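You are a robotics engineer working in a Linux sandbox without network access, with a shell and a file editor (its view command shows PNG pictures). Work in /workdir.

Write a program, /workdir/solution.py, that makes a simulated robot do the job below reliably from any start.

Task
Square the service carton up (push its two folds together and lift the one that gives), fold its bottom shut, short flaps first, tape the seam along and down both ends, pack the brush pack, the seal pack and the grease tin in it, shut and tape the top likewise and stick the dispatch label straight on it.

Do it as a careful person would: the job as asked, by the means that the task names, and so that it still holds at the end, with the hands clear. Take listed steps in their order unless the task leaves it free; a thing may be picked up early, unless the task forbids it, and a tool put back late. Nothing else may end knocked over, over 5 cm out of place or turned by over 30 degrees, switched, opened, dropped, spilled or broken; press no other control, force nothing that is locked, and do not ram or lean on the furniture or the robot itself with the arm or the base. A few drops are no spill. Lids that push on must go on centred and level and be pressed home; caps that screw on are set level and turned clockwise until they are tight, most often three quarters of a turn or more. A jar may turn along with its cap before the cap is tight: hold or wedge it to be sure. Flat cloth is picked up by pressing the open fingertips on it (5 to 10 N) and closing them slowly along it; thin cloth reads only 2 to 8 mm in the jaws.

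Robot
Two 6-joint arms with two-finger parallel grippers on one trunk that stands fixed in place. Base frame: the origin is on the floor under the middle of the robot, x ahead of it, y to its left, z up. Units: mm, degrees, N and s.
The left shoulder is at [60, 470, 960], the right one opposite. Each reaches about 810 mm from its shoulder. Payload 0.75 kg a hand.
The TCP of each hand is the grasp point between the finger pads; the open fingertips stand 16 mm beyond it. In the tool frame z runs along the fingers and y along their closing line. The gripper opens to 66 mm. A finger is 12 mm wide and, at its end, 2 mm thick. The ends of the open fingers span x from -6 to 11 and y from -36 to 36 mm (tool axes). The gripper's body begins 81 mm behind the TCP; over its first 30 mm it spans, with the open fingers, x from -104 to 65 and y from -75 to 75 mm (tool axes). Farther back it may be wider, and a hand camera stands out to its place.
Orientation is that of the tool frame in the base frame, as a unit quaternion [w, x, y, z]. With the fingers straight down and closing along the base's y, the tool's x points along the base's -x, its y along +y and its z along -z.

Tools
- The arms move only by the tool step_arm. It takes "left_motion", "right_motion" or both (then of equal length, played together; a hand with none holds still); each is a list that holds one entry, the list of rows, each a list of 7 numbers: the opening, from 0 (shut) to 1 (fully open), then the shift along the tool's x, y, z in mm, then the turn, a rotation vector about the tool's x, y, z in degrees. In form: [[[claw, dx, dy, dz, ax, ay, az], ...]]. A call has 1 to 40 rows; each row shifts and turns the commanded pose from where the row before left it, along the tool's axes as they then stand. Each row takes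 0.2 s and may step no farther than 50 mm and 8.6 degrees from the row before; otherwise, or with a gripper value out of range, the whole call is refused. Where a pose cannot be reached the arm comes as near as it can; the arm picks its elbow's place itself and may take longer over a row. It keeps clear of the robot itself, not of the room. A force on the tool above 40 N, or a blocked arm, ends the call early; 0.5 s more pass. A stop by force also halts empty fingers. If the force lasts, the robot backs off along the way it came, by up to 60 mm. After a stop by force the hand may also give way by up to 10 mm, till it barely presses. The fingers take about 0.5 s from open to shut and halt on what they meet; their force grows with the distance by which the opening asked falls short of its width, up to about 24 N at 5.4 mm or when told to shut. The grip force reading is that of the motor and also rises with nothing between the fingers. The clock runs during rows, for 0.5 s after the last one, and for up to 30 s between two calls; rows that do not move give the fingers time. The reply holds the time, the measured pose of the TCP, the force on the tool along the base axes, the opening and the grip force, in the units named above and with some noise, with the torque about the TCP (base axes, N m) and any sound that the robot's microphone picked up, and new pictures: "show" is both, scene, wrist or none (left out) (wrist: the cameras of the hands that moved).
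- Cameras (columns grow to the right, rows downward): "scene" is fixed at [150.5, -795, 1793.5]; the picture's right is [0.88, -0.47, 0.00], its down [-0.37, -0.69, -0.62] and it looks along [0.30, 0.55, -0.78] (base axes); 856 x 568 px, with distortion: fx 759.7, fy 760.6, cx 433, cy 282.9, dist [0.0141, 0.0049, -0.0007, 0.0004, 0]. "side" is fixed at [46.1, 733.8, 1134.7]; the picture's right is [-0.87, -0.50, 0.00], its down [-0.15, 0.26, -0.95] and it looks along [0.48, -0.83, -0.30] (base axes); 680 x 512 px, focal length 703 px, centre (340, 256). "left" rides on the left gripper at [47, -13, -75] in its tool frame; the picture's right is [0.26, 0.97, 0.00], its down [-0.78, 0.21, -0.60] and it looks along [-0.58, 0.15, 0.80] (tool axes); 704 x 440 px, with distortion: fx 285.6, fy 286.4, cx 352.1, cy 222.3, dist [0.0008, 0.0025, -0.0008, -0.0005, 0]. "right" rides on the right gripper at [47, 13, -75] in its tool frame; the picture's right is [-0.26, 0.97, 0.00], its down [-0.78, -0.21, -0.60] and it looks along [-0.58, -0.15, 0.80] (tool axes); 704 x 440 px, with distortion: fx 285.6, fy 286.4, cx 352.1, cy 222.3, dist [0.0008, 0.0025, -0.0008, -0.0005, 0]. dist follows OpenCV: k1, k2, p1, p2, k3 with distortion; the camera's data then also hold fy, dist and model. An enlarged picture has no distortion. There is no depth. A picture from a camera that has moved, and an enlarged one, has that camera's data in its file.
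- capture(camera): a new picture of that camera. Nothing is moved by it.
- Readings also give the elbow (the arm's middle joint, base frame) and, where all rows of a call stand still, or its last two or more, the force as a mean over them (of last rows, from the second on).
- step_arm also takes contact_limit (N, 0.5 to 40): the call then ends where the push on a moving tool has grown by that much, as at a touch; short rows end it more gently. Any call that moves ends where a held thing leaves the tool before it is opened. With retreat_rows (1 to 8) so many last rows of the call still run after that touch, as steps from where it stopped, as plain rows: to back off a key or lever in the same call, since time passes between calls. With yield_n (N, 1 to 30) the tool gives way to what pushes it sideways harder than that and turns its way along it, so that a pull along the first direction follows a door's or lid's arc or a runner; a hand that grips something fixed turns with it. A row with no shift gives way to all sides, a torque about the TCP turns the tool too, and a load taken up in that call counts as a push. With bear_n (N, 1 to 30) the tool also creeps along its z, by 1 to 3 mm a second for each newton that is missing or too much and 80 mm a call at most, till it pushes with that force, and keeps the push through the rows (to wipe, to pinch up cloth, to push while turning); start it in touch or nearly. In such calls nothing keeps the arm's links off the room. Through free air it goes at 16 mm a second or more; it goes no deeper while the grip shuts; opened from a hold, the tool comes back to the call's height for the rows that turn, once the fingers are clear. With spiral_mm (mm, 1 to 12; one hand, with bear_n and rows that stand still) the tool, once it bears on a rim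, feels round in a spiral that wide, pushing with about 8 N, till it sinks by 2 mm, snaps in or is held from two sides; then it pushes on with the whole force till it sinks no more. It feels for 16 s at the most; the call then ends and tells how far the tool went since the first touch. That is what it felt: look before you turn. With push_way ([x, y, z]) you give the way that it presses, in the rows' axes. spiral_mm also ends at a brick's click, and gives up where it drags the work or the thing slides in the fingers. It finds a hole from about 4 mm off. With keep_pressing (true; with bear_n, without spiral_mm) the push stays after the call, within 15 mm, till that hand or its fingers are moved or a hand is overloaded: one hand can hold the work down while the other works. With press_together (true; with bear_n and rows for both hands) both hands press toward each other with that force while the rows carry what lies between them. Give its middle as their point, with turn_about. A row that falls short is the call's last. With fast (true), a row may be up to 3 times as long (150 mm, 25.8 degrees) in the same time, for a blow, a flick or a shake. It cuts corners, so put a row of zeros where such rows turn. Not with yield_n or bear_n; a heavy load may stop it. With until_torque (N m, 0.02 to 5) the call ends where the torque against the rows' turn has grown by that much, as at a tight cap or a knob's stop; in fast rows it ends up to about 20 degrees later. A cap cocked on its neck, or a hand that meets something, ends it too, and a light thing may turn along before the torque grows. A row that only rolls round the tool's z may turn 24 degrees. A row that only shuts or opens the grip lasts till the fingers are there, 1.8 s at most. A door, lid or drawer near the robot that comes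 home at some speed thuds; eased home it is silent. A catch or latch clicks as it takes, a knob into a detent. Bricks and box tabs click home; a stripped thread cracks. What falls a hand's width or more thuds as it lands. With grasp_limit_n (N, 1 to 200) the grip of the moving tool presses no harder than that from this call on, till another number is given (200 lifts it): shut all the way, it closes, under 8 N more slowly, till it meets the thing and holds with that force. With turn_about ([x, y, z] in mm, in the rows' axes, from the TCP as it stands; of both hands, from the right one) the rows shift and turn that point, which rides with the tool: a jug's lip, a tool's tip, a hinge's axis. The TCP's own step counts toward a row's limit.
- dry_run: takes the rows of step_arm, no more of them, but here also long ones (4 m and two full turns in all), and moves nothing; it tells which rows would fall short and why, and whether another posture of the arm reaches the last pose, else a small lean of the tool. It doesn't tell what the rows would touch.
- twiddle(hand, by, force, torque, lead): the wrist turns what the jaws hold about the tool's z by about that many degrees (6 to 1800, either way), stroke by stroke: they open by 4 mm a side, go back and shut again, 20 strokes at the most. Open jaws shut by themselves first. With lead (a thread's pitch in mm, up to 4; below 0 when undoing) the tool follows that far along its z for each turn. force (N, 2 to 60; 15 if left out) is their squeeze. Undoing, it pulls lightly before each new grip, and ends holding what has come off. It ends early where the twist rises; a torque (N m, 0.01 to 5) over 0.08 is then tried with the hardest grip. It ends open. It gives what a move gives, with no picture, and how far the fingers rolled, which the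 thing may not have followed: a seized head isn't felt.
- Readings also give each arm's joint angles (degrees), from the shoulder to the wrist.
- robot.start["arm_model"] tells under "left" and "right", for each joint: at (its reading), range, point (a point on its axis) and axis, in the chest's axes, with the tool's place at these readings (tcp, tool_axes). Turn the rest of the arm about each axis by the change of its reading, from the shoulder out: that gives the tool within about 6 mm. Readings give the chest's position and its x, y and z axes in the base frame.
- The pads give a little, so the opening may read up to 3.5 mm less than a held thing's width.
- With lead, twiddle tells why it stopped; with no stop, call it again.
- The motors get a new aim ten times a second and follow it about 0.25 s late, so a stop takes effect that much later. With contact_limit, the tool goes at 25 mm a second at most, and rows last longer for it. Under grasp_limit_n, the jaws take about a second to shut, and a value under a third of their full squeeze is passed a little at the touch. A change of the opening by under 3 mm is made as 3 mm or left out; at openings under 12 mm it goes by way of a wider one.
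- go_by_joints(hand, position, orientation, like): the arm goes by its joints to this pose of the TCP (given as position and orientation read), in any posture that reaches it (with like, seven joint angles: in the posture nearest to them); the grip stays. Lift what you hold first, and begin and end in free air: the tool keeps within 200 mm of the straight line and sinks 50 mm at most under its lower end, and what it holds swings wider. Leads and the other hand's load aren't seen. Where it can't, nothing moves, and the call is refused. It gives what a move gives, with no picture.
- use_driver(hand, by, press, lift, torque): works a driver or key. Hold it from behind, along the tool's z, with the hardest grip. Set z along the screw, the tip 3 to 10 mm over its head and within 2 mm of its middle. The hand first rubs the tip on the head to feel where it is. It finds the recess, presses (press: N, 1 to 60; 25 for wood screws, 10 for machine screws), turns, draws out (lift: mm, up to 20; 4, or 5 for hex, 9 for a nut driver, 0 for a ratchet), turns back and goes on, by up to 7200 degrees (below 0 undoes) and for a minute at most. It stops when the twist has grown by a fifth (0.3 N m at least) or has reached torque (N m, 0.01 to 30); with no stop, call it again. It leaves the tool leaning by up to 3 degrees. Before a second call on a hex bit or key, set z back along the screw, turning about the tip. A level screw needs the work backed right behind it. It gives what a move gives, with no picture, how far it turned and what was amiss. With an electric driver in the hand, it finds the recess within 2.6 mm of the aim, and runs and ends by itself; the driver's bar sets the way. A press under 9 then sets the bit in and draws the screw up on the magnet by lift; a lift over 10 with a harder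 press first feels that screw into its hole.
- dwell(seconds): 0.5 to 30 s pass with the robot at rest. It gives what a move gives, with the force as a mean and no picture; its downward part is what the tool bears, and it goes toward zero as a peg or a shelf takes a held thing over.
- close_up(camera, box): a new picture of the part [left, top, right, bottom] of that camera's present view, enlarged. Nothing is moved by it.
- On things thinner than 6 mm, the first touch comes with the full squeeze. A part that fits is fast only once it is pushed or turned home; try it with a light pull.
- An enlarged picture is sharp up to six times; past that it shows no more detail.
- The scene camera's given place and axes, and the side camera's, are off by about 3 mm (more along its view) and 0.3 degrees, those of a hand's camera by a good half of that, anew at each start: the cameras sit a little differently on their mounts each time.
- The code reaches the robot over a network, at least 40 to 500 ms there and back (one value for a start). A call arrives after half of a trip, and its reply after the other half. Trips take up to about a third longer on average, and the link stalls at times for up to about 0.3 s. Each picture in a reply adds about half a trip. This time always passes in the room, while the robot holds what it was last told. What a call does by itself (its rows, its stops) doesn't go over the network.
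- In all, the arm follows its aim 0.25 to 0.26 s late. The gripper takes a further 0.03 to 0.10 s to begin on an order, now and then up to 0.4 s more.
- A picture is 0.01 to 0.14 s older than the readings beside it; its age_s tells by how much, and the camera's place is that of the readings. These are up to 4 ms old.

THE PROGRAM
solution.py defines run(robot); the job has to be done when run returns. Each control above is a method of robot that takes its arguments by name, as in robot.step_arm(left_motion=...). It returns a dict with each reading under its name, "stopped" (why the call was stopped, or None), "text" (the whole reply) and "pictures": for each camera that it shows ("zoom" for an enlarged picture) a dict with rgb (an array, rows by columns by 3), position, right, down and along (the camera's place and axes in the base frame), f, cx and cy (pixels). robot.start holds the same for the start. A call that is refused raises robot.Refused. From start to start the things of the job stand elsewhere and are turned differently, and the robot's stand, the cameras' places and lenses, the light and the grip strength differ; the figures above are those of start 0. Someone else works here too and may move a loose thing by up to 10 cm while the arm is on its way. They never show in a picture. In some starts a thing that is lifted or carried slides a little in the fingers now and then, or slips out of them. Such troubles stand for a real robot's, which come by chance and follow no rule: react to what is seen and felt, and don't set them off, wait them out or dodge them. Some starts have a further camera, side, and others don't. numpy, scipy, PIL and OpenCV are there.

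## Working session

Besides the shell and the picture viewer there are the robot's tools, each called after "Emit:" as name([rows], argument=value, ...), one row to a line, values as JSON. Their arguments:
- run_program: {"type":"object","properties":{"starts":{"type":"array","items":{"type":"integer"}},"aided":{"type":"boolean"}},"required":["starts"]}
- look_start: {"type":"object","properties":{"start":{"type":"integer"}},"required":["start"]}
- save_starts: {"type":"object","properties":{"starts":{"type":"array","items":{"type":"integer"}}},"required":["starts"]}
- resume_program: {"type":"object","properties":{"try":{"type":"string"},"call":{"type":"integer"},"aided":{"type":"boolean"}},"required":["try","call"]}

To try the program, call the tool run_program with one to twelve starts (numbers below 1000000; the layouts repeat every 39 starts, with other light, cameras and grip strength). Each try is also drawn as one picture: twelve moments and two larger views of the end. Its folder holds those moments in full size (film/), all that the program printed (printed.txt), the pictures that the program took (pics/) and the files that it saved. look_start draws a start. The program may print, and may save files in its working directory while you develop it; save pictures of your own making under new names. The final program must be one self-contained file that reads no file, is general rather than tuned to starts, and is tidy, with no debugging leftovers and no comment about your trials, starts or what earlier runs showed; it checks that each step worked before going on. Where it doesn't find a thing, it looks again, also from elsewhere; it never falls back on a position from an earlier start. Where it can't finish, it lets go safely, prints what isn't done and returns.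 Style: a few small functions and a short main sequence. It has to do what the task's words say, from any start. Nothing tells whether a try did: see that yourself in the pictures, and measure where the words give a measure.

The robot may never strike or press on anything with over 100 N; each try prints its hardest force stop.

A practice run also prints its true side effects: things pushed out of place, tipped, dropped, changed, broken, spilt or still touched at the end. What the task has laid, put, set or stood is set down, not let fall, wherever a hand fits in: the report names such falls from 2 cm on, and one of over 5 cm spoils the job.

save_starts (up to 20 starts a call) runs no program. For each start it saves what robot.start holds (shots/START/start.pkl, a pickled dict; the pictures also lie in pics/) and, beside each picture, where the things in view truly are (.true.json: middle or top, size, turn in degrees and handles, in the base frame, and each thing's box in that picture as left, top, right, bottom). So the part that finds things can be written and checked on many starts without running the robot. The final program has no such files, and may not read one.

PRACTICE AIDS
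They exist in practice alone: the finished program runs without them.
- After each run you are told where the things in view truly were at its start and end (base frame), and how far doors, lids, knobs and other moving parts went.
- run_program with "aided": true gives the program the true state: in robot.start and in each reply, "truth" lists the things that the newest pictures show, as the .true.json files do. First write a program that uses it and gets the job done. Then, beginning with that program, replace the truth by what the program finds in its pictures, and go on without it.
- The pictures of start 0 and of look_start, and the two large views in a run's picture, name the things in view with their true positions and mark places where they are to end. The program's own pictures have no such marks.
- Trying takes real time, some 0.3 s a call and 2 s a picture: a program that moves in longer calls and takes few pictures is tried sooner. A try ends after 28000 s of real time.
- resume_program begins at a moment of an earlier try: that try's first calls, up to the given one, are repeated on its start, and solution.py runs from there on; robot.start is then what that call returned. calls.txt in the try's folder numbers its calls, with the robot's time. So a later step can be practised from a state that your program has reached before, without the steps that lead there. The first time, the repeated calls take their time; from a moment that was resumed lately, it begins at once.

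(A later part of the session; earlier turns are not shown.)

```bash
cd /workdir && cat src/e_things* src/f_survey* src/g_carton* src/h_site*
```

```text
# ---------------------------------------------------------------- finding the things

def top_view(views, z, likeness, centre, half):
    """How like the wanted colour each point of a level square is (4 mm a pixel), and the points."""
    steps = np.arange(-half, half, 4.)
    P = V(*centre[:2], z) + steps[:, None, None] * X + steps[:, None] * Y
    seen = []
    for v in views:
        c = colours(v, P) - v.wood
        usable = (c.max(2) > -.95) & ((P - v.p) @ v.R[:, 2] > 30)
        seen.append(np.where(usable, likeness(c[..., 0] - c[..., 1], c[..., 1] - c[..., 2], c.max(2)), np.nan))
    count = np.isfinite(seen).sum(0)
    return np.float32(np.nansum(seen, 0) / (count + .3)), P


def ramp(value, low, high):
    return np.clip((value - low) / (high - low), 0, 1)


def oblong(length, width, x=0, y=0):
    return V(x, y, 0) + sheet(V(-length, -width, 0) / 2, length * X, width * Y)


def ring(radius, x=0, y=0):
    return V(x, y, 0) + radius * np.array([az(a) for a in np.linspace(0, 360, int(radius * .6), False)])


def level(polygon, z):
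    return np.stack([polygon, np.roll(polygon, -1, 0)], 1) + z * Z


def solid(polygon, low, high):
    sides = [sheet(a, b - a, (high - low) * Z) for a, b in level(polygon, low)]
    return np.array(sides + [polygon + high * Z])


def placed(points, pose):
    """Points of a thing, with the thing at (x, y, bearing) on the table."""
    return points @ rot(Z * pose[2]).T + V(pose[0], pose[1], TABLE)


class Kind:
    """How a thing looks from above: patches of its colour at a height, its edges, and the room that it takes."""

    def __init__(self, name, likeness, height, patches, period, blocks, edges=None):
        self.name, self.likeness, self.height, self.patches = name, likeness, height, patches
        self.period, self.blocks = period, blocks
        self.faces = np.concatenate([solid(oblong(*b[:4]), 0, b[4]) for b in blocks]) if edges is None else np.zeros((0, 4, 3))
        self.edges = outlined(self.faces)[0] if edges is None else np.concatenate(edges)

    def model(self, pose):
        return placed(self.edges, pose), placed(self.faces, pose)

    def find(self, views, low, high):
        """The thing's (x, y, bearing) if it shows with its middle between two corners, else None."""
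        low, high = V(*low), V(*high)
        like, P = top_view(views, TABLE + self.height, self.likeness, (low + high) / 2, max(high - low) / 2 + 240)
        allowed = ((P[..., :2] > low) & (P[..., :2] < high)).all(2)
        r, best = int(np.abs(np.concatenate(self.patches)).max() * 1.42 / 4) + 6, (0,)
        for angle in np.arange(-self.period / 2, self.period / 2, 4):
            inside = np.zeros((2 * r + 1, 2 * r + 1), np.float32)
            for patch in self.patches:
                cv2.fillPoly(inside, [np.int32(placed(patch, (0, 0, angle))[:, 1::-1] * 4 + 16 * r)], 1, shift=4)
            around = cv2.dilate(inside, np.ones((9, 9))) - inside
            score = cv2.filter2D(like, -1, inside / inside.sum() - around / around.sum(), borderType=cv2.BORDER_CONSTANT) * allowed
            best = max(best, (score.max(), *P.reshape(-1, 3)[score.argmax(), :2], angle))
        if best[0] < .25:
            return None
        pose = fit_edges(views, self.model, best[1:], (4, 4, 3), reach=16)[0]
        return V(*pose[:2], wrap(pose[2], self.period))


def red(warm, yellow, bright):
    return ramp(warm, .3, .6)


def green(warm, yellow, bright):
    return ramp(-warm, .25, .5)


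def lemon(warm, yellow, bright):
    return ramp(yellow, .25, .5) * ramp(-warm, -.2, -.1)


def brown(warm, yellow, bright):
    return ramp(warm + .3 * yellow, .04, .1) * ramp(-warm, -.3, -.2) * ramp(-yellow, -.35, -.25)


def white(warm, yellow, bright):
    return ramp(-yellow, .12, .25) * ramp(bright, .2, .45) * ramp(-warm, -.1, 0)


def pale(warm, yellow, bright):
    return ramp(-yellow, .12, .22) * ramp(bright, -.5, -.3) * ramp(-warm, -.1, 0)


BRUSH = Kind("brush pack", red, 27, [oblong(80, 45)], 180, [(80, 45, 0, 0, 30)])
SEAL = Kind("seal pack", green, 24, [oblong(70, 52)], 180, [(70, 52, 0, 0, 26)])
TIN = Kind("grease tin", lemon, 30, [ring(25)], 1, [(46, 46, 0, 0, 34)], [level(ring(25), 34)])
LABEL = Kind("dispatch label", white, 75, [oblong(114, 76)], 180, [(118, 120, 26, 0, 75), (114, 76, 0, 0, 75)],
             [level(oblong(114, 76), 75)])
GUN = Kind("tape gun", red, 48, [oblong(130, 24, -88, -17.5), ring(37, 35.5, 7.5)], 360,
           [(130, 24, -88, -17.5, 46), (104, 104, 35.5, 7.5, 58), (80, 60, 114, -33, 56)],
           [level(ring(55, 35.5, 7.5), 53), level(ring(38, 35.5, 7.5), 53), level(oblong(130, 22, -88, -17.5), 42)])
FLAT = Kind("flat carton", brown, 9, [oblong(370, 250)], 180, [(370, 252, 0, 0, 12)],
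            [level(oblong(370, 250), 9), level(oblong(370, 98), 9)[::2]])
LEAFLET = Kind("leaflet", pale, 2, [oblong(90, 420)], 90, [(160, 420, 35, 0, 20), (130, 420, 50, 0, 265)],
               [level(oblong(90, 420), 2)[3:]])
PACKS = SEAL, BRUSH, TIN


def wood_tone(views):
    """Colour of the bare table top in these views, all of one camera."""
    P = V(320, -700, TABLE) + np.arange(0, 380, 6)[:, None, None] * X + np.arange(0, 1030, 6)[:, None] * Y
    c = np.concatenate([colours(v, P).reshape(-1, 3) for v in views])
    c = c[c[:, 0] - c[:, 2] > .25]
    return np.median(c[c[:, 1] > np.median(c[:, 1])], 0)


def table_corner(views):
    """x of the table's near edge and y of its left end."""
    like, P = top_view(views, TABLE, lambda warm, yellow, bright: ramp(warm + yellow, -.3, -.15), (560, 120), 400)
    edge = np.argmax(np.median(like[:, :110], 1) > .5)
    return P[edge, 0, 0], P[0, np.flatnonzero(np.median(like[edge:edge + 90], 0) > .5)[-1], 1]


LOOKS = {   # camera place, point of the table that it looks at, roll
    "left": [((330, 330, 1110), (480, 260), 0), ((370, 200, 1100), (440, 100), 70), ((260, 120, 1040), (720, -100), 80),
             ((350, 60, 1090), (560, -120), 0), ((300, 20, 1120), (380, -80), -60), ((400, 130, 1060), (680, -60), -80),
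             ((250, 230, 1090), (640, 20), -30), ((330, 200, 1030), (560, 60), 20)],
    "right": [((330, -560, 1110), (500, -560), 0), ((400, -420, 1100), (460, -400), -70),
              ((260, -330, 1040), (720, -150), -80), ((380, -150, 1090), (560, -50), 0), ((300, -80, 1120), (380, -50), 60),
              ((400, -260, 1060), (680, -100), 80), ((250, -400, 1090), (640, -200), 30), ((330, -220, 1030), (560, -120), -20)]}


def look_around(rig):
    """Pictures of the whole table from both hands, which also serve to calibrate the arms."""
    rig.park(rig.left, rig.right)
    views = [rig.overview()]
    for side, arm in rig.arms.items():
        for place, target, roll in LOOKS[side]:
            rig.swing(arm, *eye(V(*place), V(*target, TABLE), roll))
            views.append(rig.view(arm))
        rig.park(arm)
    errors = calibrate(views)
    for name in list(errors):
        errors[name + " wood"] = wood_tone([v.correct(errors) for v in views if v.name == name])
    rig.set_errors(errors)
    return [v.correct(rig.errors) for v in views]


def view_from_above(rig, arm, point, side=0):
    """A picture of a place from a hand that stays raised beside it; side turns the stand about the place."""
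    out, height = unit((SHOULDER[arm.side] - point) * V(1, 1, 0)), max(1120, point[2] + 260)
    stands = (eye(V(*(point + back * rot(Z * side * k) @ out)[:2], height), point, roll)
              for k in (1, .7, .4, 0) for back in (*range(130, 500, 20), 60, 1) for roll in (0, 40, -40, 80, -80))
    rig.rise(arm)
    rig.swing(arm, *next((pose for pose in stands if arm.reaches(*pose, margin=8)), (arm.p, arm.R)))
    return rig.view(arm)


def hand_points(p, R, width=0):
    """Points on the outside of a hand: fingers, rail, the two cameras and the motor."""
    w = width / 2
    parts = [((-6, 10), (w + 2,), (-16,)), ((-10, 13), (w + 9,), (0,)), ((-14, 16), (w + 16,), (15,)),
             ((-24, 25), (w + 30,), (50,)), ((-28, 25), (0, 40, 75), (65, 95)), ((-104, -65), (22,), (90, 130)),
             ((65,), (30,), (65, 90)), ((-25, 25), (25,), (150, 200))]
    points = [(x, s * y, -b) for part in parts for x, y, b in itertools.product(*part) for s in (1, -1)]
    return p + np.array(points) @ R.T


def distance(points, pose, blocks):
    """Least distance from the points to the blocks (length, width, x, y, height) of a thing at that pose."""
    own, b = (points - V(*pose[:2], TABLE)) @ rot(Z * pose[2]), np.array(blocks, float)
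    out = np.dstack([np.abs(own[:, None, :2] - b[:, 2:4]) - b[:, :2] / 2, own[:, None, 2] - b[:, 4]])
    return (np.linalg.norm(np.maximum(out, 0), axis=2) + np.minimum(out.max(2), 0)).min()


def patch(pose, length, width, z=5):
    """Points that cover an oblong on the table."""
    grid = itertools.product(np.linspace(-.5, .5, int(length / 25) + 2), np.linspace(-.5, .5, int(width / 25) + 2))
    return placed(np.array([(length * i, width * j, z) for i, j in grid]), pose)


class Bench:
    """Where the things lie on the table."""

    REGIONS = {GUN: ((250, -900), (750, -330)), LEAFLET: ((570, -450), (900, 0)), FLAT: ((220, -550), (750, 0))}

    def __init__(self, views):
        (self.edge, self.end), self.at = table_corner(views), {}
        for kind in (GUN, LEAFLET, FLAT, LABEL, *PACKS):
            self.at[kind] = kind.find(views, *self.REGIONS.get(kind, ((200, -300), (750, 500))))
            if self.at[kind] is None:
                raise Failed(f"the {kind.name} is not to be seen")

    def locate(self, rig, kind, *arms):
        """Look at a thing again, since it may have been moved; if it does not show, look from other sides too."""
        point, views = V(*self.at[kind][:2], TABLE + kind.height), []
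        for side, span in ((0, 125), (50, 200), (-50, 350)):
            views += [rig.overview(point, 2 * span + 250)] + [view_from_above(rig, arm, point, side) for arm in arms]
            pose = kind.find(views, point[:2] - span, point[:2] + span)
            if pose is not None:
                self.at[kind] = pose
                return pose
        raise Failed(f"the {kind.name} is not to be seen")

    def gap(self, points, kinds=(GUN, LEAFLET, LABEL)):
        """Least distance from the points to these things and to the robot's own slab."""
        return min([distance(points, (0, 0, 0), [(360, 1300, 0, 0, 93)])]
                   + [distance(points, self.at[k], k.blocks) for k in kinds if k in self.at])

    def in_the_way(self, points, margin):
        return {k for k in PACKS if k in self.at and distance(points, self.at[k], k.blocks) < margin}


# ---------------------------------------------------------------- the carton

ON_FLAPS, ON_BOTTOM = 177, 105      # height of the upper creases, with the lower flaps open or shut
FLAPS = "near", "left", "far", "right"


def carton_faces(shear, upper, lower):
    """Walls and flaps about the carton's middle: x along the seam, z along the tube. Flaps at None are left out."""
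    side = az(shear) * 75
    corners = [110 * X + side, 110 * X - side, -110 * X - side, -110 * X + side]
    faces = []
    for i, a in enumerate(corners):
        along, half = corners[(i + 1) % 4] - a, 51 if i % 2 else 47
        faces.append(sheet(a - half * Z, along, 2 * half * Z))
        for up, angle in ((Z, upper[i]), (-Z, lower[i])):
            if angle is not None:
                c, s = cs(angle)
                slit = unit(along) * (2 if i % 2 else 4)
                faces.append(sheet(a + half * up + slit, along - 2 * slit, 75 * (c * up + s * np.cross(unit(along), Z))))
    return np.array(faces)


class Box:
    """The upright carton. u runs along its seam toward the robot, l across it to the left, z up from the creases."""

    def __init__(self, pose, height, shear=90, flaps=(0, 0, 0, 0)):
        self.pose, self.height, self.shear, self.flaps = V(*pose), height, shear, dict(zip(FLAPS, flaps))
        self.u, self.heading = az(pose[2]), pose[2]
        self.l = np.cross(self.u, Z)

    def at(self, u=0, l=0, z=0):
        return V(*self.pose[:2], TABLE + self.height + z) + u * self.u + l * self.l

    def crease(self, flap):
        """Middle of a flap's crease, and the level direction in which the flap shuts."""
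        side = rot(Z * self.shear) @ self.u
        return {"near": (self.at(108.5, 0, -4), np.cross(side, -Z)), "far": (self.at(-108.5, 0, -4), np.cross(side, Z)),
                "left": (self.at() - 73.5 * side, -self.l), "right": (self.at() + 73.5 * side, self.l)}[flap]

    def model(self, x):
        """x: place, heading, shear and the four flaps' angles."""
        covered = min(self.flaps["left"], self.flaps["right"]) > 60
        upper = [None if covered and i % 2 == 0 else a for i, a in enumerate(x[4:])]
        faces = carton_faces(x[3], upper, [0 if self.height == ON_FLAPS else None] * 4)
        return outlined(placed(faces + (self.height - 51) * Z, x))

    def state(self):
        return V(*self.pose, self.shear, *self.flaps.values())


def lying(x):
    """Edges and faces of the open tube on its long wall; x: middle of that wall, its bearing, the walls' angle."""
    c, s = cs(x[3])
    faces = carton_faces(x[3], [0] * 4, [0] * 4) @ np.array([X, Z, -Y]) + V(75 * c, 0, 75 * s + 2)
    return outlined(placed(faces, x))


def search(views, model, guess, spread, good=.63):
    """Fit a model near the guess; if little of it is seen there, try all round."""
    best = fit_edges(views, model, guess, spread)
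    for radius, count, turns in ((30, 3, (-16, 0, 16)), (80, 9, (0,))):
        if best[1] < good:
            shifts = [np.pad(radius * az(a) + turn * Z, (0, len(guess) - 3))
                      for a in np.linspace(0, 360, count, False) for turn in turns]
            best = max([best] + [fit_edges(views, model, guess + s, spread) for s in shifts], key=lambda fit: fit[1])
    return best


def look_at_box(rig, box, *arms):
    """Measure the upright carton anew, with the fixed camera and with these hands, which are left raised."""
    for arm in arms:
        rig.rise(arm)
    stands = [(arm, 0) for arm in arms] if len(arms) > 1 else [(*arms, -75), (*arms, 0)]
    views = [view_from_above(rig, arm, box.at(0, 0, -20), side) for arm, side in stands] + [rig.overview(box.at(0, 0, -30), 480)]
    x, share = search(views, box.model, box.state(), (12, 12, 4, 4 if box.height == ON_FLAPS else .3, 8, 8, 8, 8))
    if share < .4:
        raise Failed("the carton is not to be seen upright")
    return Box(x[:3], box.height, x[3], x[4:])


# ---------------------------------------------------------------- poses at the upright carton

ROLLER, GRIP = V(141.5, -50.5, 0), V(-40, -17.5, -5)       # in the tape gun's own axes


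def gun_axes(box, lean):
    return rot(box.l * -lean) @ np.stack([-Z, -box.u, -box.l], 1)


def gun_pose(box, s, z, lean, push=0 * Z):
    """Hand pose that has the gun's roller over the seam at s, z, with the handle leant toward the robot."""
    G = gun_axes(box, lean)
    return box.at(s, 0, z) + G @ (GRIP - ROLLER), G @ rot(Y * -40) @ DOWN, push


def holding(box, turn=-35, force=0, roll=0, u=19, l=24, z=0):
    """The open left hand on the shut long flaps, its far finger at u, l; as it stands, one finger is on each flap."""
    ahead = az(box.heading - 180 + turn)
    R = rot(ahead * -roll) @ tool(aim(bearing(ahead), 43), x=-Z)
    return *tip(box.at(u, l, z + 7), R, 34), -force * Z


def aside(box, force=0, z=0):
    """The left hand on the left long flap alone, out of the tape gun's way."""
    return holding(box, -80, force, 0, -20, 62, z)


def squeezing(box, sign, middle, M, tilt, away=0, force=0):
    """The open left (+1) or right (-1) hand on a long wall of the carton, which is turned by M about that middle."""
    c, s = cs(tilt)
    out = M @ box.l * sign
    return *tip(middle + (75 + 8 * abs(s) + away) * out, M @ tool(-sign * c * box.l - s * Z, x=Z)), -force * out


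def site_score(rig, bench, box):
    """How much room the arms have, in degrees and millimetres, to shut, tape and turn the carton at this place."""
    turned = rot(box.l * (0 if box.height == ON_FLAPS else 180))
    walls = [squeezing(box, sign, V(*box.pose[:2], TABLE + 90), turned, 40 * turned[2, 2])[:2] for sign in (1, -1)]
    near = gun_pose(box, 112, -36, near_lean(box))[:2]
    joints = [rig.left.solve(*holding(box)[:2]), rig.left.solve(*aside(box)[:2]),
              rig.left.solve(*walls[0]), rig.right.solve(*walls[1]), rig.right.solve(*near, True),
              rig.right.solve(*gun_pose(box, -140, 30, -5)[:2]), rig.right.solve(*gun_pose(box, 104, 8, -5)[:2])]
    gun = box.at(-140, 0, -46) + (GUN.faces.reshape(-1, 3) - 29 * Z - ROLLER) @ gun_axes(box, 0).T
    points = [patch(box.pose, 220, 150), gun] + [hand_points(*pose, 66) for pose in walls]
    return min(min(map(slack, joints)), bench.gap(np.concatenate(points)) - 8, bench.gap(hand_points(*near)) + 10,
               box.pose[0] - bench.edge - 85)


def near_lean(box):
    return 76 if box.height == ON_FLAPS else 70


def choose_site(rig, bench, height):
    """The best place and heading for the upright carton."""
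    poses = itertools.product(range(330, 431, 15), range(-130, -221, -15), (155, 162, 169))
    return max((Box(pose, height) for pose in poses), key=lambda box: site_score(rig, bench, box)).pose
```

```bash
cd /workdir && cat src/i_packs* src/j_square*
```

```text
# ---------------------------------------------------------------- moving the packs

def grasp(kind, pose, turn, tilt, roll=0, off=0):
    """Hand pose that takes a pack across its width, with the fingers leaning toward its bearing plus turn."""
    ahead = az(pose[2] + turn)
    R = rot(ahead * roll) @ tool(aim(pose[2] + turn, tilt), x=-ahead)
    return tip(V(*pose[:2], TABLE + kind.blocks[0][4] - 15) + off * ahead, R)


def opening(kind):
    return min(66, kind.blocks[0][1] + 19)


def grasp_room(bench, arm, kind, pose, how, also=()):
    """Free room round the hand in this grasp, up to 12 mm; negative if it hits something or is out of reach."""
    p, R = grasp(kind, pose, *how)
    if not (arm.reaches(p, R) and arm.reaches(p + 70 * Z, R)):
        return -99
    points = hand_points(p, R, opening(kind))
    points = np.r_[points, points - 40 * R[:, 2]]
    return min(12, bench.gap(points) - 4, bench.gap(points, set(PACKS) - {kind}) + 4, *(distance(points, *a) - 4 for a in also))


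def best_grasp(bench, arm, kind, also=()):
    """The roomiest and most upright way for this arm to take a pack: its worth, and (turn, tilt, roll)."""
    ways = itertools.product(range(0, 360, 20 if kind is TIN else 180), (0, 15, -15, 30, -30, 42), (0, 8, -8, 16, -16))
    return max((grasp_room(bench, arm, kind, bench.at[kind], how, also) - abs(how[1]) / 15 - abs(how[2]) / 3, how) for how in ways)


def take(rig, bench, arm, kind, how):
    """Pick a pack up by a grasp chosen just before."""
    arm.opening = opening(kind)
    p, R = grasp(kind, bench.at[kind], *how)
    rig.hover(arm, p - 40 * R[:, 2] + 30 * Z, R)
    rig.go(80, **{arm.side: [(p - 40 * R[:, 2], R), (p - 22 * R[:, 2], R)]})
    rig.go(40, **{arm.side: (p, R)})
    rig.grip(arm, 0, 10)
    rig.go(80, **{arm.side: (p + 50 * Z, R)})
    if abs(arm.width - kind.blocks[0][1]) > 9:
        raise Failed(f"the {kind.name} is not in the hand")


def set_down(rig, arm, kind, p, R):
    rig.go(40, **{arm.side: (p + 1 * Z, R)})
    rig.grip(arm, opening(kind))
    rig.go(80, **{arm.side: (p - 30 * R[:, 2], R)})


def shift_pack(rig, bench, kind, worth, also=()):
    """Put a pack where worth(pose) is greatest; also holds the (pose, blocks) of the upright carton."""
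    arm = max(rig.arms.values(), key=lambda a: best_grasp(bench, a, kind, also)[0] + 6 * (a is rig.left))
    rig.park(rig.arms[OTHER[arm.side]])
    start = bench.locate(rig, kind, arm)
    room, how = best_grasp(bench, arm, kind, also)
    spots = itertools.product(np.arange(bench.edge + 50, 620, 25), np.arange(-50, bench.end - 50, 25), range(0, 180, 30))
    for spot in sorted((V(x, y, a) for x, y, a in spots), key=worth, reverse=True):
        outline = patch(spot, *kind.blocks[0][:2])
        if bench.gap(outline, {GUN, LEAFLET, LABEL, FLAT, *PACKS} - {kind}) < 28:
            continue
        for pose in (spot, spot + 180 * Z):
            if room > -20 and grasp_room(bench, arm, kind, pose, how, also) > 8:
                take(rig, bench, arm, kind, how)
                p, R = grasp(kind, pose, *how)
                rig.hover(arm, p + 30 * Z, R, height=TABLE + 125)
                bench.at[kind] = pose
                set_down(rig, arm, kind, p, R)
                return rig.rise(arm)
    raise Failed(f"there is no way to shift the {kind.name} from {start[:2].round()}")


def clear_away(rig, bench, points, margin):
    """Shift the packs that lie near these points off to the left."""
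    for _ in range(8):
        kinds = bench.in_the_way(points, margin)
        if not kinds:
            return
        kind = max(kinds, key=lambda k: best_grasp(bench, rig.left, k)[0])
        attempt(rig, shift_pack, bench, kind, lambda pose: min(pose[1], 260) - abs(pose[0] - 380) / 2)
    raise Failed("the packs are still in the way")


# ---------------------------------------------------------------- squaring up

class Folds:
    """Poses of the two shut hands at the folds of the flat carton; s runs from the left fold to the right one."""

    def __init__(self, pose, offset, tilt, lean, camera, right_tilt):
        self.u = az(wrap(pose[2] + 90, 180) - 90)
        self.n = np.cross(Z, self.u)
        self.fold = V(*pose[:2], TABLE) - 185 * self.u
        self.origin = self.fold + offset * self.n
        self.tilt, self.lean, self.camera, self.right_tilt = tilt, lean, camera, right_tilt

    def left(self, s, z, more=0):
        R = rot(self.n * -(self.tilt + more)) @ rot(self.u * self.lean) @ tool(-Z, x=self.camera * self.n)
        return tip(self.origin + s * self.u + (z + 1 + 8 * cs(self.lean)[1]) * Z, R)

    def right(self, s, z, tilt=None, y=0):
        R = rot(self.n * (self.right_tilt if tilt is None else tilt)) @ tool(-Z, x=-self.n)
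        return tip(self.origin + s * self.u + (z + 1) * Z, R, y)

    def corner(self, angle, ds, dz, tilt, y=0):
        """The right hand at the fold that rises, with the short walls at that angle."""
        c, s = cs(angle)
        return self.right(220 + 150 * c + 3 * s + ds, 150 * s + dz, tilt, y)

    def tube(self):
        """Where the squared tube will lie."""
        return V(*(self.fold + 110 * self.u)[:2], bearing(self.u), 82)


def squaring_way(rig, bench, pose, margin):
    """The plainest way to take the flat carton at this pose, as (cost, how, points that the hands take up)."""
    ways = itertools.product((-25, 0, 28), (33, 40), (0, 15, 30), (-1, 1), (33, 22))
    if pinch_turn(rig, Folds(pose, 0, 0, 0, 1, 0).tube()) is None:
        return None
    for how in sorted(ways, key=lambda w: w[2] + w[1] - w[4]):
        folds = Folds(pose, *how)
        left, right = folds.left(-14, 0, 5), folds.right(384, 5)
        if rig.left.reaches(*folds.left(15, 0), margin=margin / 2) and rig.right.reaches(*right, margin=margin / 2):
            hands = np.r_[hand_points(*left), hand_points(*right)]
            if (bench.gap(hands) > margin and min(left[0][0], right[0][0]) > bench.edge + 15 + margin
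                    and hands[:, 2].min() > TABLE - 3 and rig.right.reaches(*folds.corner(125, -26, 0, 33, 17), margin=margin / 4)):
                return 2 * (how[2] + how[1] - how[4]), how, hands
    return None


def squaring_plan(rig, bench):
    """Where to slide the flat carton, how to take it there, and the points that all this sweeps."""
    flat = bench.at[FLAT]
    way = squaring_way(rig, bench, flat, 7)
    if way:
        return flat, *way[1:]
    turns = {0, round(wrap(np.clip(wrap(flat[2] + 90, 180), -8, 30) - 90 - flat[2], 180)), round(wrap(105 - flat[2], 180))}
    steps, best = np.arange(-220, 141, 20), (np.inf,)
    for cost, *shift in sorted((np.hypot(x, y) + 4 * abs(a), x, y, a) for x in steps for y in steps for a in turns):
        pose = flat + shift
        if cost < best[0] and pose[0] > bench.edge + 65:
            swept = np.concatenate([patch(flat + k * V(*shift), 370, 250) for k in (.3, .65, 1)])
            way = bench.gap(swept) > min(10, bench.gap(patch(flat, 370, 250))) and squaring_way(rig, bench, pose, 18)
            if way and cost + way[0] < best[0]:
                best = cost + way[0], pose, way[1], np.r_[way[2], swept]
    if len(best) == 1:
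        raise Failed("there is no room to square the carton up")
    return best[1:]


def slide(rig, start, goal):
    """Drag the flat carton with the open right hand pressed on it."""
    def pose(k, force=0):
        folds = Folds(start + k * (goal - start), 0, 0, 0, 1, 0)
        return *tip(folds.fold + 195 * folds.u + 7 * Z, tool(-Z, x=-folds.n)), -force * Z

    rig.park(rig.left)
    rig.right.opening = 66
    p, R, _ = pose(0)
    rig.hover(rig.right, p + 40 * Z, R)
    rig.go(40, right=[pose(0), pose(0, 18)])
    rig.go(60, 15, right=[pose(k, 18) for k in (.25, .5, .75, 1)])
    p, R, _ = pose(1)
    rig.go(60, right=[(p, R), (p + 40 * Z, R)])


def make_room(rig, bench, site):
    """Shift packs and slide the flat carton till both hands can get at its folds; tells how they can."""
    for _ in range(6):
        start = bench.locate(rig, FLAT, rig.left, rig.right)
        goal, how, points = squaring_plan(rig, bench)
        points = np.r_[points, patch(site, 290, 230)]
        if bench.in_the_way(points, 14):
            clear_away(rig, bench, points, 14)
        elif goal is start:
            return Folds(goal, *how)
        if goal is not start:
            slide(rig, start, goal)
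            bench.at[FLAT] = goal
    raise Failed("the flat carton does not get to where it can be squared")


def push_folds(rig, folds):
    """Push the two folds together and lift the right one till the short walls stand at 75 degrees."""
    u, left, right = folds.u, rig.left, rig.right
    left.opening = right.opening = 0
    rig.hover(left, *folds.left(-14, 40))
    rig.hover(right, *folds.right(384, 40))
    zl = rig.touch(left, *folds.left(-14, 0)) - 1
    zr = rig.touch(right, *folds.right(384, 0))
    rig.go(40, left=folds.left(-14, zl), right=folds.right(384, zr + 8))
    rig.go(25, touching=True, left=[(*folds.left(0, zl), f * u) for f in (0, 22)],
           right=[(*folds.right(370, zr + 8), -f * u) for f in (0, 22)])
    arc = [(8, 26, 33), (20, 13, 30), (30, 9, 25), (45, 7, 20), (60, 7, 12), (75, 7, 5)]
    rig.go(35, left=[(*folds.left(0, zl, a / 12), f * u) for a, f, _ in arc],
           right=[(*folds.corner(a, 0, zr + 5, min(t, folds.right_tilt)), -f * rot(folds.n * -a * .4) @ u) for a, f, t in arc])
    return zl, zr


def overbend(rig, folds, zl, zr):
    """Take the raised corner in the fork of the right hand and bend the walls past square, so that they stay so."""
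    def fork(angle, ds, dz, k=1):
        return *folds.corner(angle, ds, zr + 5 + dz, 5 + 28 * k, 15 * k + 2), 0 * Z, 30 * k

    rig.go(25, 15, right=[fork(75, -2, -4, k / 4) for k in (1, 2, 3, 4)])
    rig.go(25, touching=True, right=[fork(75, -2, 6), fork(75, -26, 6), fork(75, -26, -4)])
    rig.go(100, left=[folds.left(-15, zl + 15, 6), folds.left(-25, zl + 100), folds.left(-80, zl + 220)])
    rig.go(45, touching=True, right=[fork(a, -26, -4) for a in (90, 105, 120, 133)])
    rig.call("dwell", seconds=30)
    rig.go(45, touching=True, right=[fork(a, -26, -3) for a in (120, 105, 90)] + [fork(90, -26, 45)])


def look_at_tube(rig, guess):
    point = V(*guess[:2], TABLE + 100)
    views = [view_from_above(rig, arm, point) for arm in (rig.left, rig.right)] + [rig.overview(point, 480)]
    return search(views, lying, guess, (12, 12, 4, 8))


def square_up(rig, bench, site):
    """Open the flat carton into a tube; tells where that lies."""
    folds = make_room(rig, bench, site)
    overbend(rig, folds, *push_folds(rig, folds))
    tube, share = look_at_tube(rig, folds.tube())
    if share < .45 or tube[3] < 65:
        raise Failed("the carton has not opened up")
    del bench.at[FLAT]
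    return tube


def pinch(tube, turn, up=21, back=0):
    """The right hand at the upper bottom flap of the lying tube, which it bends up a little."""
    u, (c, s) = az(tube[2]), cs(tube[3])
    n = np.cross(Z, u)
    p = V(*tube[:2], TABLE) + 147 * c * u + (147 * s + 1.5 + up) * Z - (101 + back) * n
    return p, rot(u * -25) @ tool(rot(Z * turn) @ n, x=u)


def pinch_turn(rig, tube):
    return next((t for t in (25, 10, -5, -20, -35) if rig.right.reaches(*pinch(tube, t, 0, 45))), None)


def stand_up(rig, tube, site):
    """Lift the tube by a bottom flap and stand it on its top flaps at the site."""
    turn, u, right = pinch_turn(rig, tube), az(tube[2]), rig.right
    if turn is None:
        raise Failed("the tube's flap is out of reach")
    rig.park(rig.left)
    right.opening = 40
    p, R = pinch(tube, turn)
    rig.hover(right, *pinch(tube, turn, 0, 45))
    rig.go(60, right=[pinch(tube, turn, 0, 5), (p, R)])
    rig.grip(right, 0)
    if not 1 < right.width < 8:
        raise Failed("the tube's flap is not in the hand")
    c, s = cs(tube[3])
    middle = V(*tube[:2], TABLE + 75 * s) + 73.5 * c * u
    straight, goal = pinch(tube, turn, 0, 5)[0], V(*site[:2], TABLE + 126)

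    def hand(k, place, yaw=0):
        M = rot(Z * yaw) @ rot(u * -90 * k)
        return place + M @ (p + k * (straight - p) - middle), M @ rot(u * 25 * k) @ R

    path = []
    for k in np.linspace(0, 1, 10)[1:]:
        c, s = cs(90 * k)
        path.append(hand(k, V(*(middle + (goal - middle) * k * k)[:2], TABLE + 126 * s + 75 * c + 85 * k)))
    yaw = wrap(site[2] - tube[2])
    rig.go(100, 30, right=path + [hand(1, goal + 85 * Z, yaw * k / 8) for k in range(1, 9)] + [hand(1, goal + 15 * Z, yaw)])
    rig.go(30, right=hand(1, goal, yaw))
    rig.grip(right, 26)
    rig.go(right=(right.p + 60 * Z, right.R))
    return look_at_box(rig, Box(site, ON_FLAPS, tube[3] - 3), rig.left, right)
```

```bash
cd /workdir && cat src/k_close* src/y_main*; cat dev/main.py dev/dbg.py mk.sh r.sh l.sh m.sh; cat cfg.txt
```

```text
# ---------------------------------------------------------------- folding and taping

def fold_short(rig, box, flap):
    """Bend a short flap far past shut and hold it there, so that it stays nearly shut.

    The light carton slides away from any push that is not steep, so the finger's back first bears on the flap's edge."""
    crease, inward = box.crease(flap)

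    def pose(h, z, upright=0, force=0):
        R = rot(np.cross(Z, inward) * 42 * (1 - upright)) @ tool(aim(bearing(box.l), 19 * upright), x=-box.l)
        return *tip(crease + h * inward + z * Z + 20 * box.l, R), -force * Z

    path = [(-18, 80), (-12, 71, 0, 3), (-6, 67, 0, 6), (0, 63, 0, 7), (15, 51, 0, 7), (30, 35, 0, 8), (44, 15, 0, 9),
            (45, 7, .5, 9), (45, 2, 1, 10), (44, -24, 1, 12)]
    path = [goal for goal in path if goal[0] > 75 * cs(box.flaps[flap])[1] - 40] or path[-4:]
    rig.right.opening = 0
    rig.hover(rig.right, *pose(path[0][0], path[0][1] + 25)[:2])
    rig.go(40, 25, right=[pose(*goal) for goal in path])
    rig.call("dwell", seconds=30)
    rig.go(70, touching=True, right=[pose(45, 0, 1), pose(45, 90, 1)])
    box.flaps[flap] = 75


def fold_shorts(rig, box):
    rig.park(rig.left)
    for flap in ("far", "near") * 3:
        if box.flaps[flap] < 69:
            fold_short(rig, box, flap)
            box = look_at_box(rig, box, rig.right)
    if min(box.flaps["far"], box.flaps["near"]) < 66:
        raise Failed("the short flaps do not stay folded")
    return box


def wedge(box, z, force=0):
    """The open right hand between the edges of the short flaps."""
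    return *tip(box.at(0, -38, z), tool(aim(bearing(box.l), 5), x=box.l)), -force * Z


def on_edge(box, flap, angle, force=0, up=0):
    """A hand that reaches in from the side and lies on a long flap's edge, so that it pushes steeply."""
    crease, inward = box.crease(flap)
    c, s = cs(angle)
    along = (65 if flap == "left" else 0) - (crease - box.at()) @ box.u
    place = crease + along * box.u + (75 * s + 16) * inward + (75 * c + 3 * s + 4 + up) * Z
    return *tip(place, tool(aim(bearing(inward), 72), x=-Z)), -force * Z


def crease_long(rig, box, flap):
    """Bend a long flap so far that it stays half shut; for the first, the right hand holds the short flaps down."""
    arm, start = rig.arms[flap], box.flaps[flap]

    def arc(*angles):
        rig.go(35, touching=True, **{flap: [on_edge(box, flap, a, 11) for a in np.linspace(*angles, 7)]})

    arm.opening = 40
    rig.hover(arm, *on_edge(box, flap, start, 0, 18)[:2])
    if flap == "left":
        rig.right.opening = 66
        rig.hover(rig.right, *wedge(box, 40)[:2])
        rig.go(35, right=[wedge(box, -5), wedge(box, -26, 8)])
    rig.go(35, **{flap: on_edge(box, flap, start)})
    arc(start, 42)
    if flap == "left":
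        rig.go(60, touching=True, right=[(*wedge(box, -20), 40), wedge(box, 130)])
    arc(42, 83)
    rig.call("dwell", seconds=15)
    rig.go(60, touching=True, **{flap: [on_edge(box, flap, a) for a in (70, 57, 45)] + [on_edge(box, flap, 45, 0, 40)]})
    box.flaps.update({flap: 47, "near": 87, "far": 87})


def press_longs(rig, box):
    """Press both long flaps shut with the right hand, and hand them over to the left one."""
    def both(angle, force=0, up=0):
        c, s = cs(angle)
        return *tip(box.at(-72, 0, 52 * c + 3 + up), tool(-Z, x=box.u)), -force * Z, 2 * (73.5 - 52 * s) - 3

    rig.right.opening = 66
    rig.hover(rig.right, *both(48, 0, 25)[:2])
    rig.go(30, right=[both(a, a / 5) for a in (48, 58, 68, 78, 90)])
    rig.left.opening = 66
    rig.hover(rig.left, *holding(box, z=15)[:2])
    rig.go(30, left=[holding(box), holding(box, force=20)])
    rig.go(80, right=[both(90), both(90, 0, 110)])
    box.flaps.update(near=90, far=90, left=90, right=90)


def fold_longs(rig, box):
    """Shut the long flaps over the short ones; the left hand is left holding them."""
    for flap in ("left", "right"):
        crease_long(rig, box, flap)
        box = look_at_box(rig, box, rig.left, rig.right)
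    press_longs(rig, box)
    return box


def gun_grasp(pose, tilt):
    G = rot(Z * pose[2])
    return V(*pose[:2], TABLE + 29) + G @ GRIP, G @ rot(Y * -tilt) @ DOWN


def take_gun(rig, bench):
    right = rig.right
    p, R = gun_grasp(bench.locate(rig, GUN, right), 35)
    right.opening = 50
    rig.hover(right, p + 70 * Z, R)
    rig.go(60, right=(p, R))
    rig.grip(right, 0)
    if abs(right.width - 21) > 5:
        raise Failed("the tape gun is not in the hand")
    rig.go(100, right=(p + 90 * Z, R))


def return_gun(rig, bench):
    right = rig.right
    p, R = gun_grasp(bench.at[GUN], 39)
    rig.swing(right, p + 260 * Z, R, speed=150)
    rig.go(100, right=(p + 25 * Z, R))
    rig.go(30, right=(p - 1 * Z, R))
    rig.grip(right, 50)
    rig.go(80, right=(p + 80 * Z, R))


def turn_gun(rig, box, s, z, lean, flip):
    """Turn the gun about its roller, which stays where it is, into the other posture of the wrist."""
    arm, roller = rig.right, (rot(Y * -40) @ DOWN).T @ (ROLLER - GRIP)
    q0, q1, joints = arm.q, arm.solve(*gun_pose(box, s, z, lean)[:2], flip), []
    for k in np.linspace(0, 1, 41)[1:]:
        q = q0 + k * (q1 - q0)
        for _ in range(6):
            axes, points, p, R = chain("right", q)
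            p = p + R @ roller
            q[:3] += np.degrees(np.linalg.solve(np.cross(axes, p - points)[:3].T, box.at(s, 0, z) - arm.error[6:] - p))
        joints.append(q)
    rig.follow(arm, joints, 200)


def lay_tape(rig, box):
    """Roll the tape up the far end, along the seam and down the near end, and cut it there."""
    def roll(speed, *goals, touching=True):
        rig.heard = ""
        rig.go(speed, 25, touching, right=[gun_pose(box, *goal) for goal in goals])
        return rig.heard

    rig.rise(rig.right)
    p, R, _ = gun_pose(box, -100, 40, 0)
    rig.swing(rig.right, p - 170 * box.l, R, speed=120)
    roll(100, (-145, 30, -4), (-140, -46, 0), touching=False)
    roll(30, (-130, -46, 0), touching=False)
    roll(27, (-76, -46, 0), (-76, -16, 0), (-125, -16, 0))
    roll(50, (-125, 19, 0), (-95, 22, -5), touching=False)
    roll(30, (-95, 8, -5), (-95, 8, -5, -20 * Z), (-25, 8, -5, -20 * Z))
    rig.go(80, left=[holding(box), holding(box, z=30), aside(box, z=30), aside(box, z=4)])
    rig.go(40, left=aside(box, 18))
    roll(40, (25, 8, -5, -17 * Z), (104, 8, -5, -12 * Z), (108, 39, 0))
    lean = near_lean(box)
    turn_gun(rig, box, 108, 39, lean - 10, True)
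    roll(60, (140, 29, lean - 8), (140, -9, lean - 2), touching=False)
    roll(25, (124, -9, lean - 2), (112, -9, lean, -3 * box.u), (112, -36, lean, -3 * box.u))
    roll(60, *[(112, -44, a, -3 * box.u) for a in (55, 45, 38)])
    roll(60, (150, -35, 38), (150, 50, 45))
    turn_gun(rig, box, 150, 50, 0, False)
    rig.go(80, left=[aside(box), aside(box, z=50)])


# ---------------------------------------------------------------- the job

def let_go(rig):
    """Open both hands and take them up, clear of everything."""
    for arm in rig.arms.values():
        arm.push = 0 * Z
        arm.anchor()
        rig.grip(arm, 66)
        rig.move(60, **{arm.side: (arm.p + 30 * Z, arm.R)})
        rig.rise(arm)


def attempt(rig, step, *arguments, tries=3):
    """Do a step; if it fails, let go and begin it again."""
    for left in reversed(range(tries)):
        try:
            return step(rig, *arguments)
        except Failed as trouble:
            if not left:
                raise
            print(f"{trouble}; trying again")
            let_go(rig)


def dev(robot):
    def survey(S):
        S['bench']=b=Bench(look_around(S['rig'])); log(b.edge,b.end,*[f'{k.name[:5]}{p.round()}' for k,p in b.at.items()])
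    def site(S): S['site']=choose_site(S['rig'],S['bench'],ON_FLAPS)
    def square(S): site(S); S['tube']=square_up(S['rig'],S['bench'],S['site'])
    def stand(S): S['box']=stand_up(S['rig'],S['tube'],S['site'])
    def shorts(S): S['box']=fold_shorts(S['rig'],S['box'])
    def longs(S): S['box']=fold_longs(S['rig'],S['box'])
    def gun(S): take_gun(S['rig'],S['bench'])
    def tape(S): D.box=S['box']; lay_tape(S['rig'],S['box']); D.box=None
    def back(S): return_gun(S['rig'],S['bench'])
    stages(robot,[(f.__name__,f) for f in (survey,square,stand,shorts,longs,gun,tape,back)])
# ---- development harness
import pickle, os, traceback, time
np.set_printoptions(precision=1, suppress=True, linewidth=200)
class D:
    f=None; n=0; truth={}; seen={}; views=[]; rig=None; quiet=False
def log(*a):
    if D.f is None: D.f=open('log.txt','a')
    print(*a,file=D.f,flush=True)
def note(r):
    D.truth={t['name'].replace('service carton ','').replace('service ',''):t for t in r.get('truth',[])}; D.seen.update(D.truth)
class Spy:
    def __init__(s,r): s.r=r; s.start=r.start; s.Refused=r.Refused; note(r.start)
    def __getattr__(s,name):
        def f(**k):
            r=getattr(s.r,name)(**k); D.n+=1; note(r); return r
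        return f
def cstate():
    T=D.truth; o=''
    if 'carton' in T: o+=f"c{T['carton']['centre']} y{T['carton']['yaw']} t{T['carton']['tilt']} "
    g=lambda k:f"{T[k]['now']:.0f}".replace('-0','0') if k in T else '.'
    return o.replace('.0','')+'W'+(g('left wall') if 'left wall' in T else g('right wall'))+''.join(' '+e[0].upper()+','.join(g(f'{w} {e} flap') for w in('left','right','front','back')) for e in('bottom','top'))
def where():
    F=[f for f in traceback.extract_stack()[:-2] if f.name not in('go','move','follow','swing','park','run','_move','<module>','main','f','g','<lambda>','dev','rise','hover','roll','touch') and 'solution' in f.filename]
    return f'{F[-1].name[:14]}:{F[-1].lineno}' if F else ''
_m=Rig.move
def _move(s,*a,**k):
    h0=len(s.heard); r=_m(s,*a,**k); o=f"#{D.n} {where()}"
    for h in SHOULDER:
        if k.get(h) is not None:
            g=k[h][-1] if isinstance(k[h],list) else k[h]; A=s.arms[h]
            o+=f" {h[0].upper()}{A.p.round().astype(int)} e{(A.p-g[0]).round().astype(int)} F{V(*s.reply[h+'_wrist_force']).round().astype(int)} w{A.width:.0f}"
    t=D.truth.get('red tape gun')
    if getattr(D,'box',None) and t and 'handles' in t:
        B=Box(truebox(),D.box.height); c=V(*t['centre']); h=V(*t['handles'][0]); g=np.degrees(np.arctan2((h-c)@B.u,(h-c)[2]))-11.2; c_,s_=cs(g); c-=B.at()
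        o+=f" gun{g:.0f} roller{V(c@B.u-141.5*s_+50.5*c_,c@B.l,c[2]-141.5*c_-50.5*s_).round().astype(int)} t{t['tilt']:.0f}"
    c=cstate(); c,D.c=('' if c==getattr(D,'c','') else c),c
    if (not D.quiet and 'view_from' not in o and 'look_at' not in o and (c or min(A.p[2] for A in s.arms.values() if k.get(A.side) is not None)<1030 or 'gun' in o)) or r: log(o,'STOP '+(str(r)[:90] if r!='out of reach' else s.reply['text'].split('out of reach')[1].split('\n')[0][42:150]) if r else '',s.heard[h0:][:60],c)
    return r
Rig.move=_move
def keep(v,tag=''):
    D.views.append(dict(n=D.n,tag=tag or where(),name=v.name,q=v.q,K=v.K,dist=v.dist,given=v.given,p=v.p,R=v.R,jpg=cv2.imencode('.jpg',v.rgb[...,::-1],[cv2.IMWRITE_JPEG_QUALITY,95])[1],truth=dict(D.truth),seen=dict(D.seen))); return v
_v,_o=Rig.view,Rig.overview
Rig.view=lambda s,*a,**k:keep(_v(s,*a,**k))
Rig.overview=lambda s,*a,**k:keep(_o(s,*a,**k))
def snap(name,P,size=400):
    for cam in('scene','side'):
        if not hasattr(D,cam): setattr(D,cam,View(cam,D.rig.robot.capture(camera=cam)['pictures'][cam]))
        c=getattr(D,cam); fr=V(*c.rgb.shape[1::-1]); half=fr*min(.5,size*c.K[0,0]/norm(P-c.p)/fr[1]/2); m=np.clip(c.project(P),half,fr-half)
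        r=D.rig.robot.close_up(camera=cam,box=[int(v) for v in(*(m-half),*(m+half))]); cv2.imwrite(f'{name}_{cam[1]}.png',r['pictures']['zoom']['rgb'][...,::-1])
    log('   snap',name,cstate())
def run(robot):
    robot=Spy(robot)
    try: dev(robot)
    except Exception as e: log('EXC',repr(e),[(f.name,f.lineno) for f in traceback.extract_tb(e.__traceback__) if 'solution' in f.filename][2:]); print('EXC',repr(e)[:150])
    finally: pickle.dump((D.views,D.seen,D.rig and D.rig.errors),open('views.pkl','wb'))
import io
KINDS={k.name:k for k in(BRUSH,SEAL,TIN,LABEL,GUN,FLAT,LEAFLET)}
class Pk(pickle.Pickler):
    def persistent_id(s,o):
        if isinstance(o,Kind): return o.name
        if isinstance(o,Spy): return 'robot'
def save_state(S,name):
    S['n']=D.n; S['seen']=D.seen; S['stage']=name; sc=S['rig'].reply; S['rig'].reply={k:v for k,v in sc.items() if k not in('pictures',)}
    flat=lambda o:{'__c':type(o).__name__,**{k:flat(v) for k,v in vars(o).items()}} if type(o).__name__ in('Rig','Arm','Bench','Box','Folds','View') else ({k:flat(v) for k,v in o.items()} if type(o) is dict else o)
    with open(f'st_{name}.pkl','wb') as f: Pk(f).dump(flat(S))
    log(f'=== {name} done call={D.n} t={sc["time_s"]:.0f}')
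def load_state(path,robot):
    class U(pickle.Unpickler):
        def persistent_load(s,i): return robot if i=='robot' else KINDS[i]
    def un(o):
        if type(o) is not dict: return o
        o={k:un(v) for k,v in o.items()}
        if '__c' not in o: return o
        c=globals()[o.pop('__c')]; x=c.__new__(c); x.__dict__.update(o); return x
    S=un(U(open(path,'rb')).load()); r=S['rig']; r.left,r.right=r.arms['left'],r.arms['right']; D.n=S['n']; D.seen.update({k:v for k,v in S['seen'].items() if k not in D.seen}); D.rig=r
    return S
def truebox():
    T=D.seen
    if 'back wall' not in T or 'carton' not in T: return V(0,0,0)
    c=(V(*T['carton']['centre'])+T['back wall']['centre'])/2
    return V(c[0],c[1],wrap(T['carton']['yaw']-165,180)+165)
def spy(name,fmt):
    o,n=(globals(),name) if '.' not in name else (globals()[name.split('.')[0]],name.split('.')[1])
    f=o[n] if type(o) is dict else getattr(o,n)
    def g(*a,**k):
        t=time.time()
        try: r=f(*a,**k)
        except Failed as e: log('  !',name,e); raise
        m=fmt(r,*a)
        if m: log('  >',name,m,f'({time.time()-t:.0f}s)' if time.time()-t>8 else '')
        return r
    o.__setitem__(n,g) if type(o) is dict else setattr(o,n,g)
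def tr(k):
    t=D.seen.get({'tape gun':'red tape gun'}.get(k.name,k.name))
    if k is FLAT and 'carton' in D.seen: t=D.seen['carton']; return V(*(V(*t['centre'])+75*az(t['yaw']))[:2],t['yaw'])
    return V(*t['centre'][:2],t['yaw']) if t else None
spy('Bench.locate',lambda r,b,rig,k,*a:f'{k.name} {r} true {tr(k)}')
spy('search',lambda r,*a:f'{r[0].round()} share {r[1]:.2f} true {truebox()} {cstate()}')
spy('squaring_plan',lambda r,rig,b:f'{b.at[FLAT]} -> {r[0]} {r[1]}')
spy('choose_site',lambda r,rig,b,h:f'{r} score {site_score(rig,b,Box(r,h)):.0f}')
def stages(robot,L):
    cfg=eval(open('/workdir/cfg.txt').read()); S={}; names=[n for n,_ in L]; i=0
    if cfg.get('state'): S=load_state(cfg['state'],robot); i=names.index(S['stage'])+1
    else: D.rig=S['rig']=Rig(robot)
    for n,f in L[i:]:
        D.quiet=n in cfg.get('quiet',('survey',)) or cfg.get('quiet')=='all'; f(S); save_state(S,n)
        if n in cfg.get('snap',()): snap(n,V(400,-170,830),520)
        if n==cfg.get('stop'): break
#!/bin/bash
# mk.sh a b..: src/*.py + dev/dbg.py + dev/a.py ... -> solution.py
cd /workdir; cat src/[a-y]_*.py dev/dbg.py $(for f in "$@"; do echo dev/$f.py; done) > solution.py; python3 -m py_compile solution.py
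#!/bin/bash
# r.sh run stage [extra cfg]: prepare resume after that stage; prints the call number
cd /workdir; d=$(ls -d runs/$1* | head -1); echo "dict(state='/workdir/$d/st_$2.pkl',$3)" > cfg.txt; ./mk.sh main; echo $(basename $d) $(grep "=== $2 done" $d/log.txt)
#!/bin/bash
# l.sh [n from last] [cols] [tail lines]
cd /workdir; d=${RUN:-$(ls -d runs/* | tail -${1:-1} | head -1)}; echo $d
sed 's/stopped in row/row/; s/the force on the tool//; s/  */ /g; s/\[ /[/g' $d/log.txt | tail -${3:-100} | cut -c1-${2:-170}
#!/bin/bash
# m.sh cols width names...  (montage from last run)
cd /workdir; d=${RUN:-$(ls -d runs/* | tail -1)}; c=$1; w=$2; shift 2; cd $d
python3 -c "
import sys; sys.path.insert(0,'/workdir/dev')
from vis import *
fs=[f for a in sys.argv[1:] for f in sorted(glob.glob(a+'.png'))]
ims=[]
for f in fs:
    i=cv2.imread(f); i=cv2.resize(i,($w,int(i.shape[0]*$w/i.shape[1])),interpolation=cv2.INTER_AREA); i=(255*(i/255.)**.75).astype(np.uint8); cv2.putText(i,f[:-4],(4,14),0,.5,(0,255,0)); ims.append(i)
montage(ims,$c,$w)" "$@"
dict(state='/workdir/runs/072_start1/st_gun.pkl',stop='tape')
```

```bash
cd /workdir && cat dev/fake.py dev/off.py; ls dev; ls runs | tail -12; cat dev/l3.py | head -60
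```

```text
LAY=pickle.load(open('/workdir/dev/lay.pkl','rb')); LAY[1]['tape gun']=V(550,-436,-9)
class O: pass
def fake(s):
    rig=O(); rig.left,rig.right=Arm('left'),Arm('right'); rig.arms={'left':rig.left,'right':rig.right}
    L=LAY[s]; b=Bench.__new__(Bench); b.edge=L['edge']; b.at={k:L[k.name] for k in (GUN,LEAFLET,FLAT,LABEL,*PACKS)}
    if b.at[LEAFLET] is None or abs(b.at[LEAFLET][2])>16: b.at[LEAFLET]=V(b.edge+490,b.at[FLAT][1],0)
    b.at={k:V(*p) for k,p in b.at.items()}; b.at[LABEL][2]=wrap(b.at[LABEL][2],180)
    return rig,b
import pickle,sys,time,glob
for f in sorted(glob.glob('/workdir/src/[a-z]_*.py')): exec(open(f).read())
np.set_printoptions(precision=1,suppress=True,linewidth=200)
def draw(v,model,x,col=(0,255,0),im=None,s=1):
    if im is None: im=cv2.resize((255*(v.rgb[...,::-1]/255.)**.75).astype(np.uint8),None,fx=s,fy=s)
    E,F=model(x)
    for a,b in E:
        P=a+(b-a)*np.linspace(0,1,int(norm(b-a)/6)+2)[:,None]; P=P[~hidden(v.p,P,F)&((P-v.p)@v.R[:,2]>30)]
        for u in v.project(P)*s+(s-1)/2: cv2.circle(im,(int(round(u[0])),int(round(u[1]))),1,col,-1)
    return im
def montage(ims,cols,w,out='/tmp/m.png'):
    h=max(int(i.shape[0]*w/i.shape[1]) for i in ims); o=np.zeros((h*((len(ims)+cols-1)//cols),w*cols,3),np.uint8)
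    for k,i in enumerate(ims):
        hh=int(i.shape[0]*w/i.shape[1]); o[k//cols*h:k//cols*h+hh,k%cols*w:k%cols*w+w]=cv2.resize(i,(w,hh),interpolation=cv2.INTER_AREA)
    cv2.imwrite(out,o)
def loadrun(d):
    L,seen,err=pickle.load(open(d+'/views.pkl','rb')); out=[]
    for k in L:
        p,R=k['given']; K=k['K']
        v=View(k['name'],dict(rgb=cv2.imdecode(k['jpg'],1)[...,::-1],f=K[0,0],fy=K[1,1],cx=K[0,2],cy=K[1,2],dist=k['dist'],position=p,right=R[:,0],down=R[:,1],along=R[:,2]),k['q']).correct(err)
        v.tag,v.n,v.truth,v.seen=k['tag'],k['n'],k['truth'],k['seen']; out.append(v)
    if 'left wood' not in err:
        for n in list(err): err[n+' wood']=wood_tone([v for v in out if v.name==n])
        [v.correct(err) for v in out]
    return out,seen,err
def show(v): return (255*(v.rgb[...,::-1]/255.)**.75).astype(np.uint8)
alllay.py
ba.py
c1.py
caltest.py
camerr.py
dbg.py
e1.py
e10.py
e11.py
e12.py
e13.py
e2.py
e3.py
e4.py
e5.py
e6.py
e7.py
e8.py
e9.py
fake.py
g0.py
g1.py
g2.py
g3.py
h0.py
id.py
id2.py
id3.py
id4.py
l1.py
l2.py
l3.py
lay.pkl
lay.py
lib0.py
main.py
maps.py
mock.py
off.py
s1.py
t1.py
t10.py
t11.py
t2.py
t3.py
t4.py
t5.py
t6.py
t7.py
t8.py
t9.py
t_ik.py
vis.py
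x1.py
063_start1
064_start1
065_start1
066_start1
067_start1
068_start1
069_start1
070_start1
071_start1
072_start1
073_start1
074_start1
def lab(E,d,pitch,psi,depth):
    k=np.cross(Z,d); M=rot(k*pitch); n=M@Z; z=M@rot(Z*psi)@d; R=tool(z,y=-n)
    return (E+depth*d-14*z-R@V(2,0,0),R)
def run(robot):
    b=Bot(robot); b.claw['right']=0; b.claw['left']=0; C,u,l=box(b); d=-u; E=C+70*u+15*l
    L=lambda E,p=15,c=0:(*lab(E,d,p,-25,8),c)
    def st(n): b.snap(n,C+10*u,220); b.thing('dispatch label')
    p,R=b.pose('right'); b.go(right=(p+V(0,-200,0),R))
    p,R=b.pose('left'); b.go(left=(p+V(-60,0,90),R)); b.go(left=L(E+100*Z-12*u),v=100); st('a')
    b.go(left=L(E+55*Z-12*u),v=40); st('b')
    b.go(left=L(E+30*Z-4*u,20),v=30); st('c')
    b.go(left=L(E+10*Z,28),v=20); st('d')
    b.go(left=[L(E+10*Z,28,.12)]*4); st('e')
    b.go(left=L(E+16*Z+30*u,28,.12),v=20); st('f')
    b.go(left=L(E+66*Z+40*u,28,0),v=60); st('g')
```

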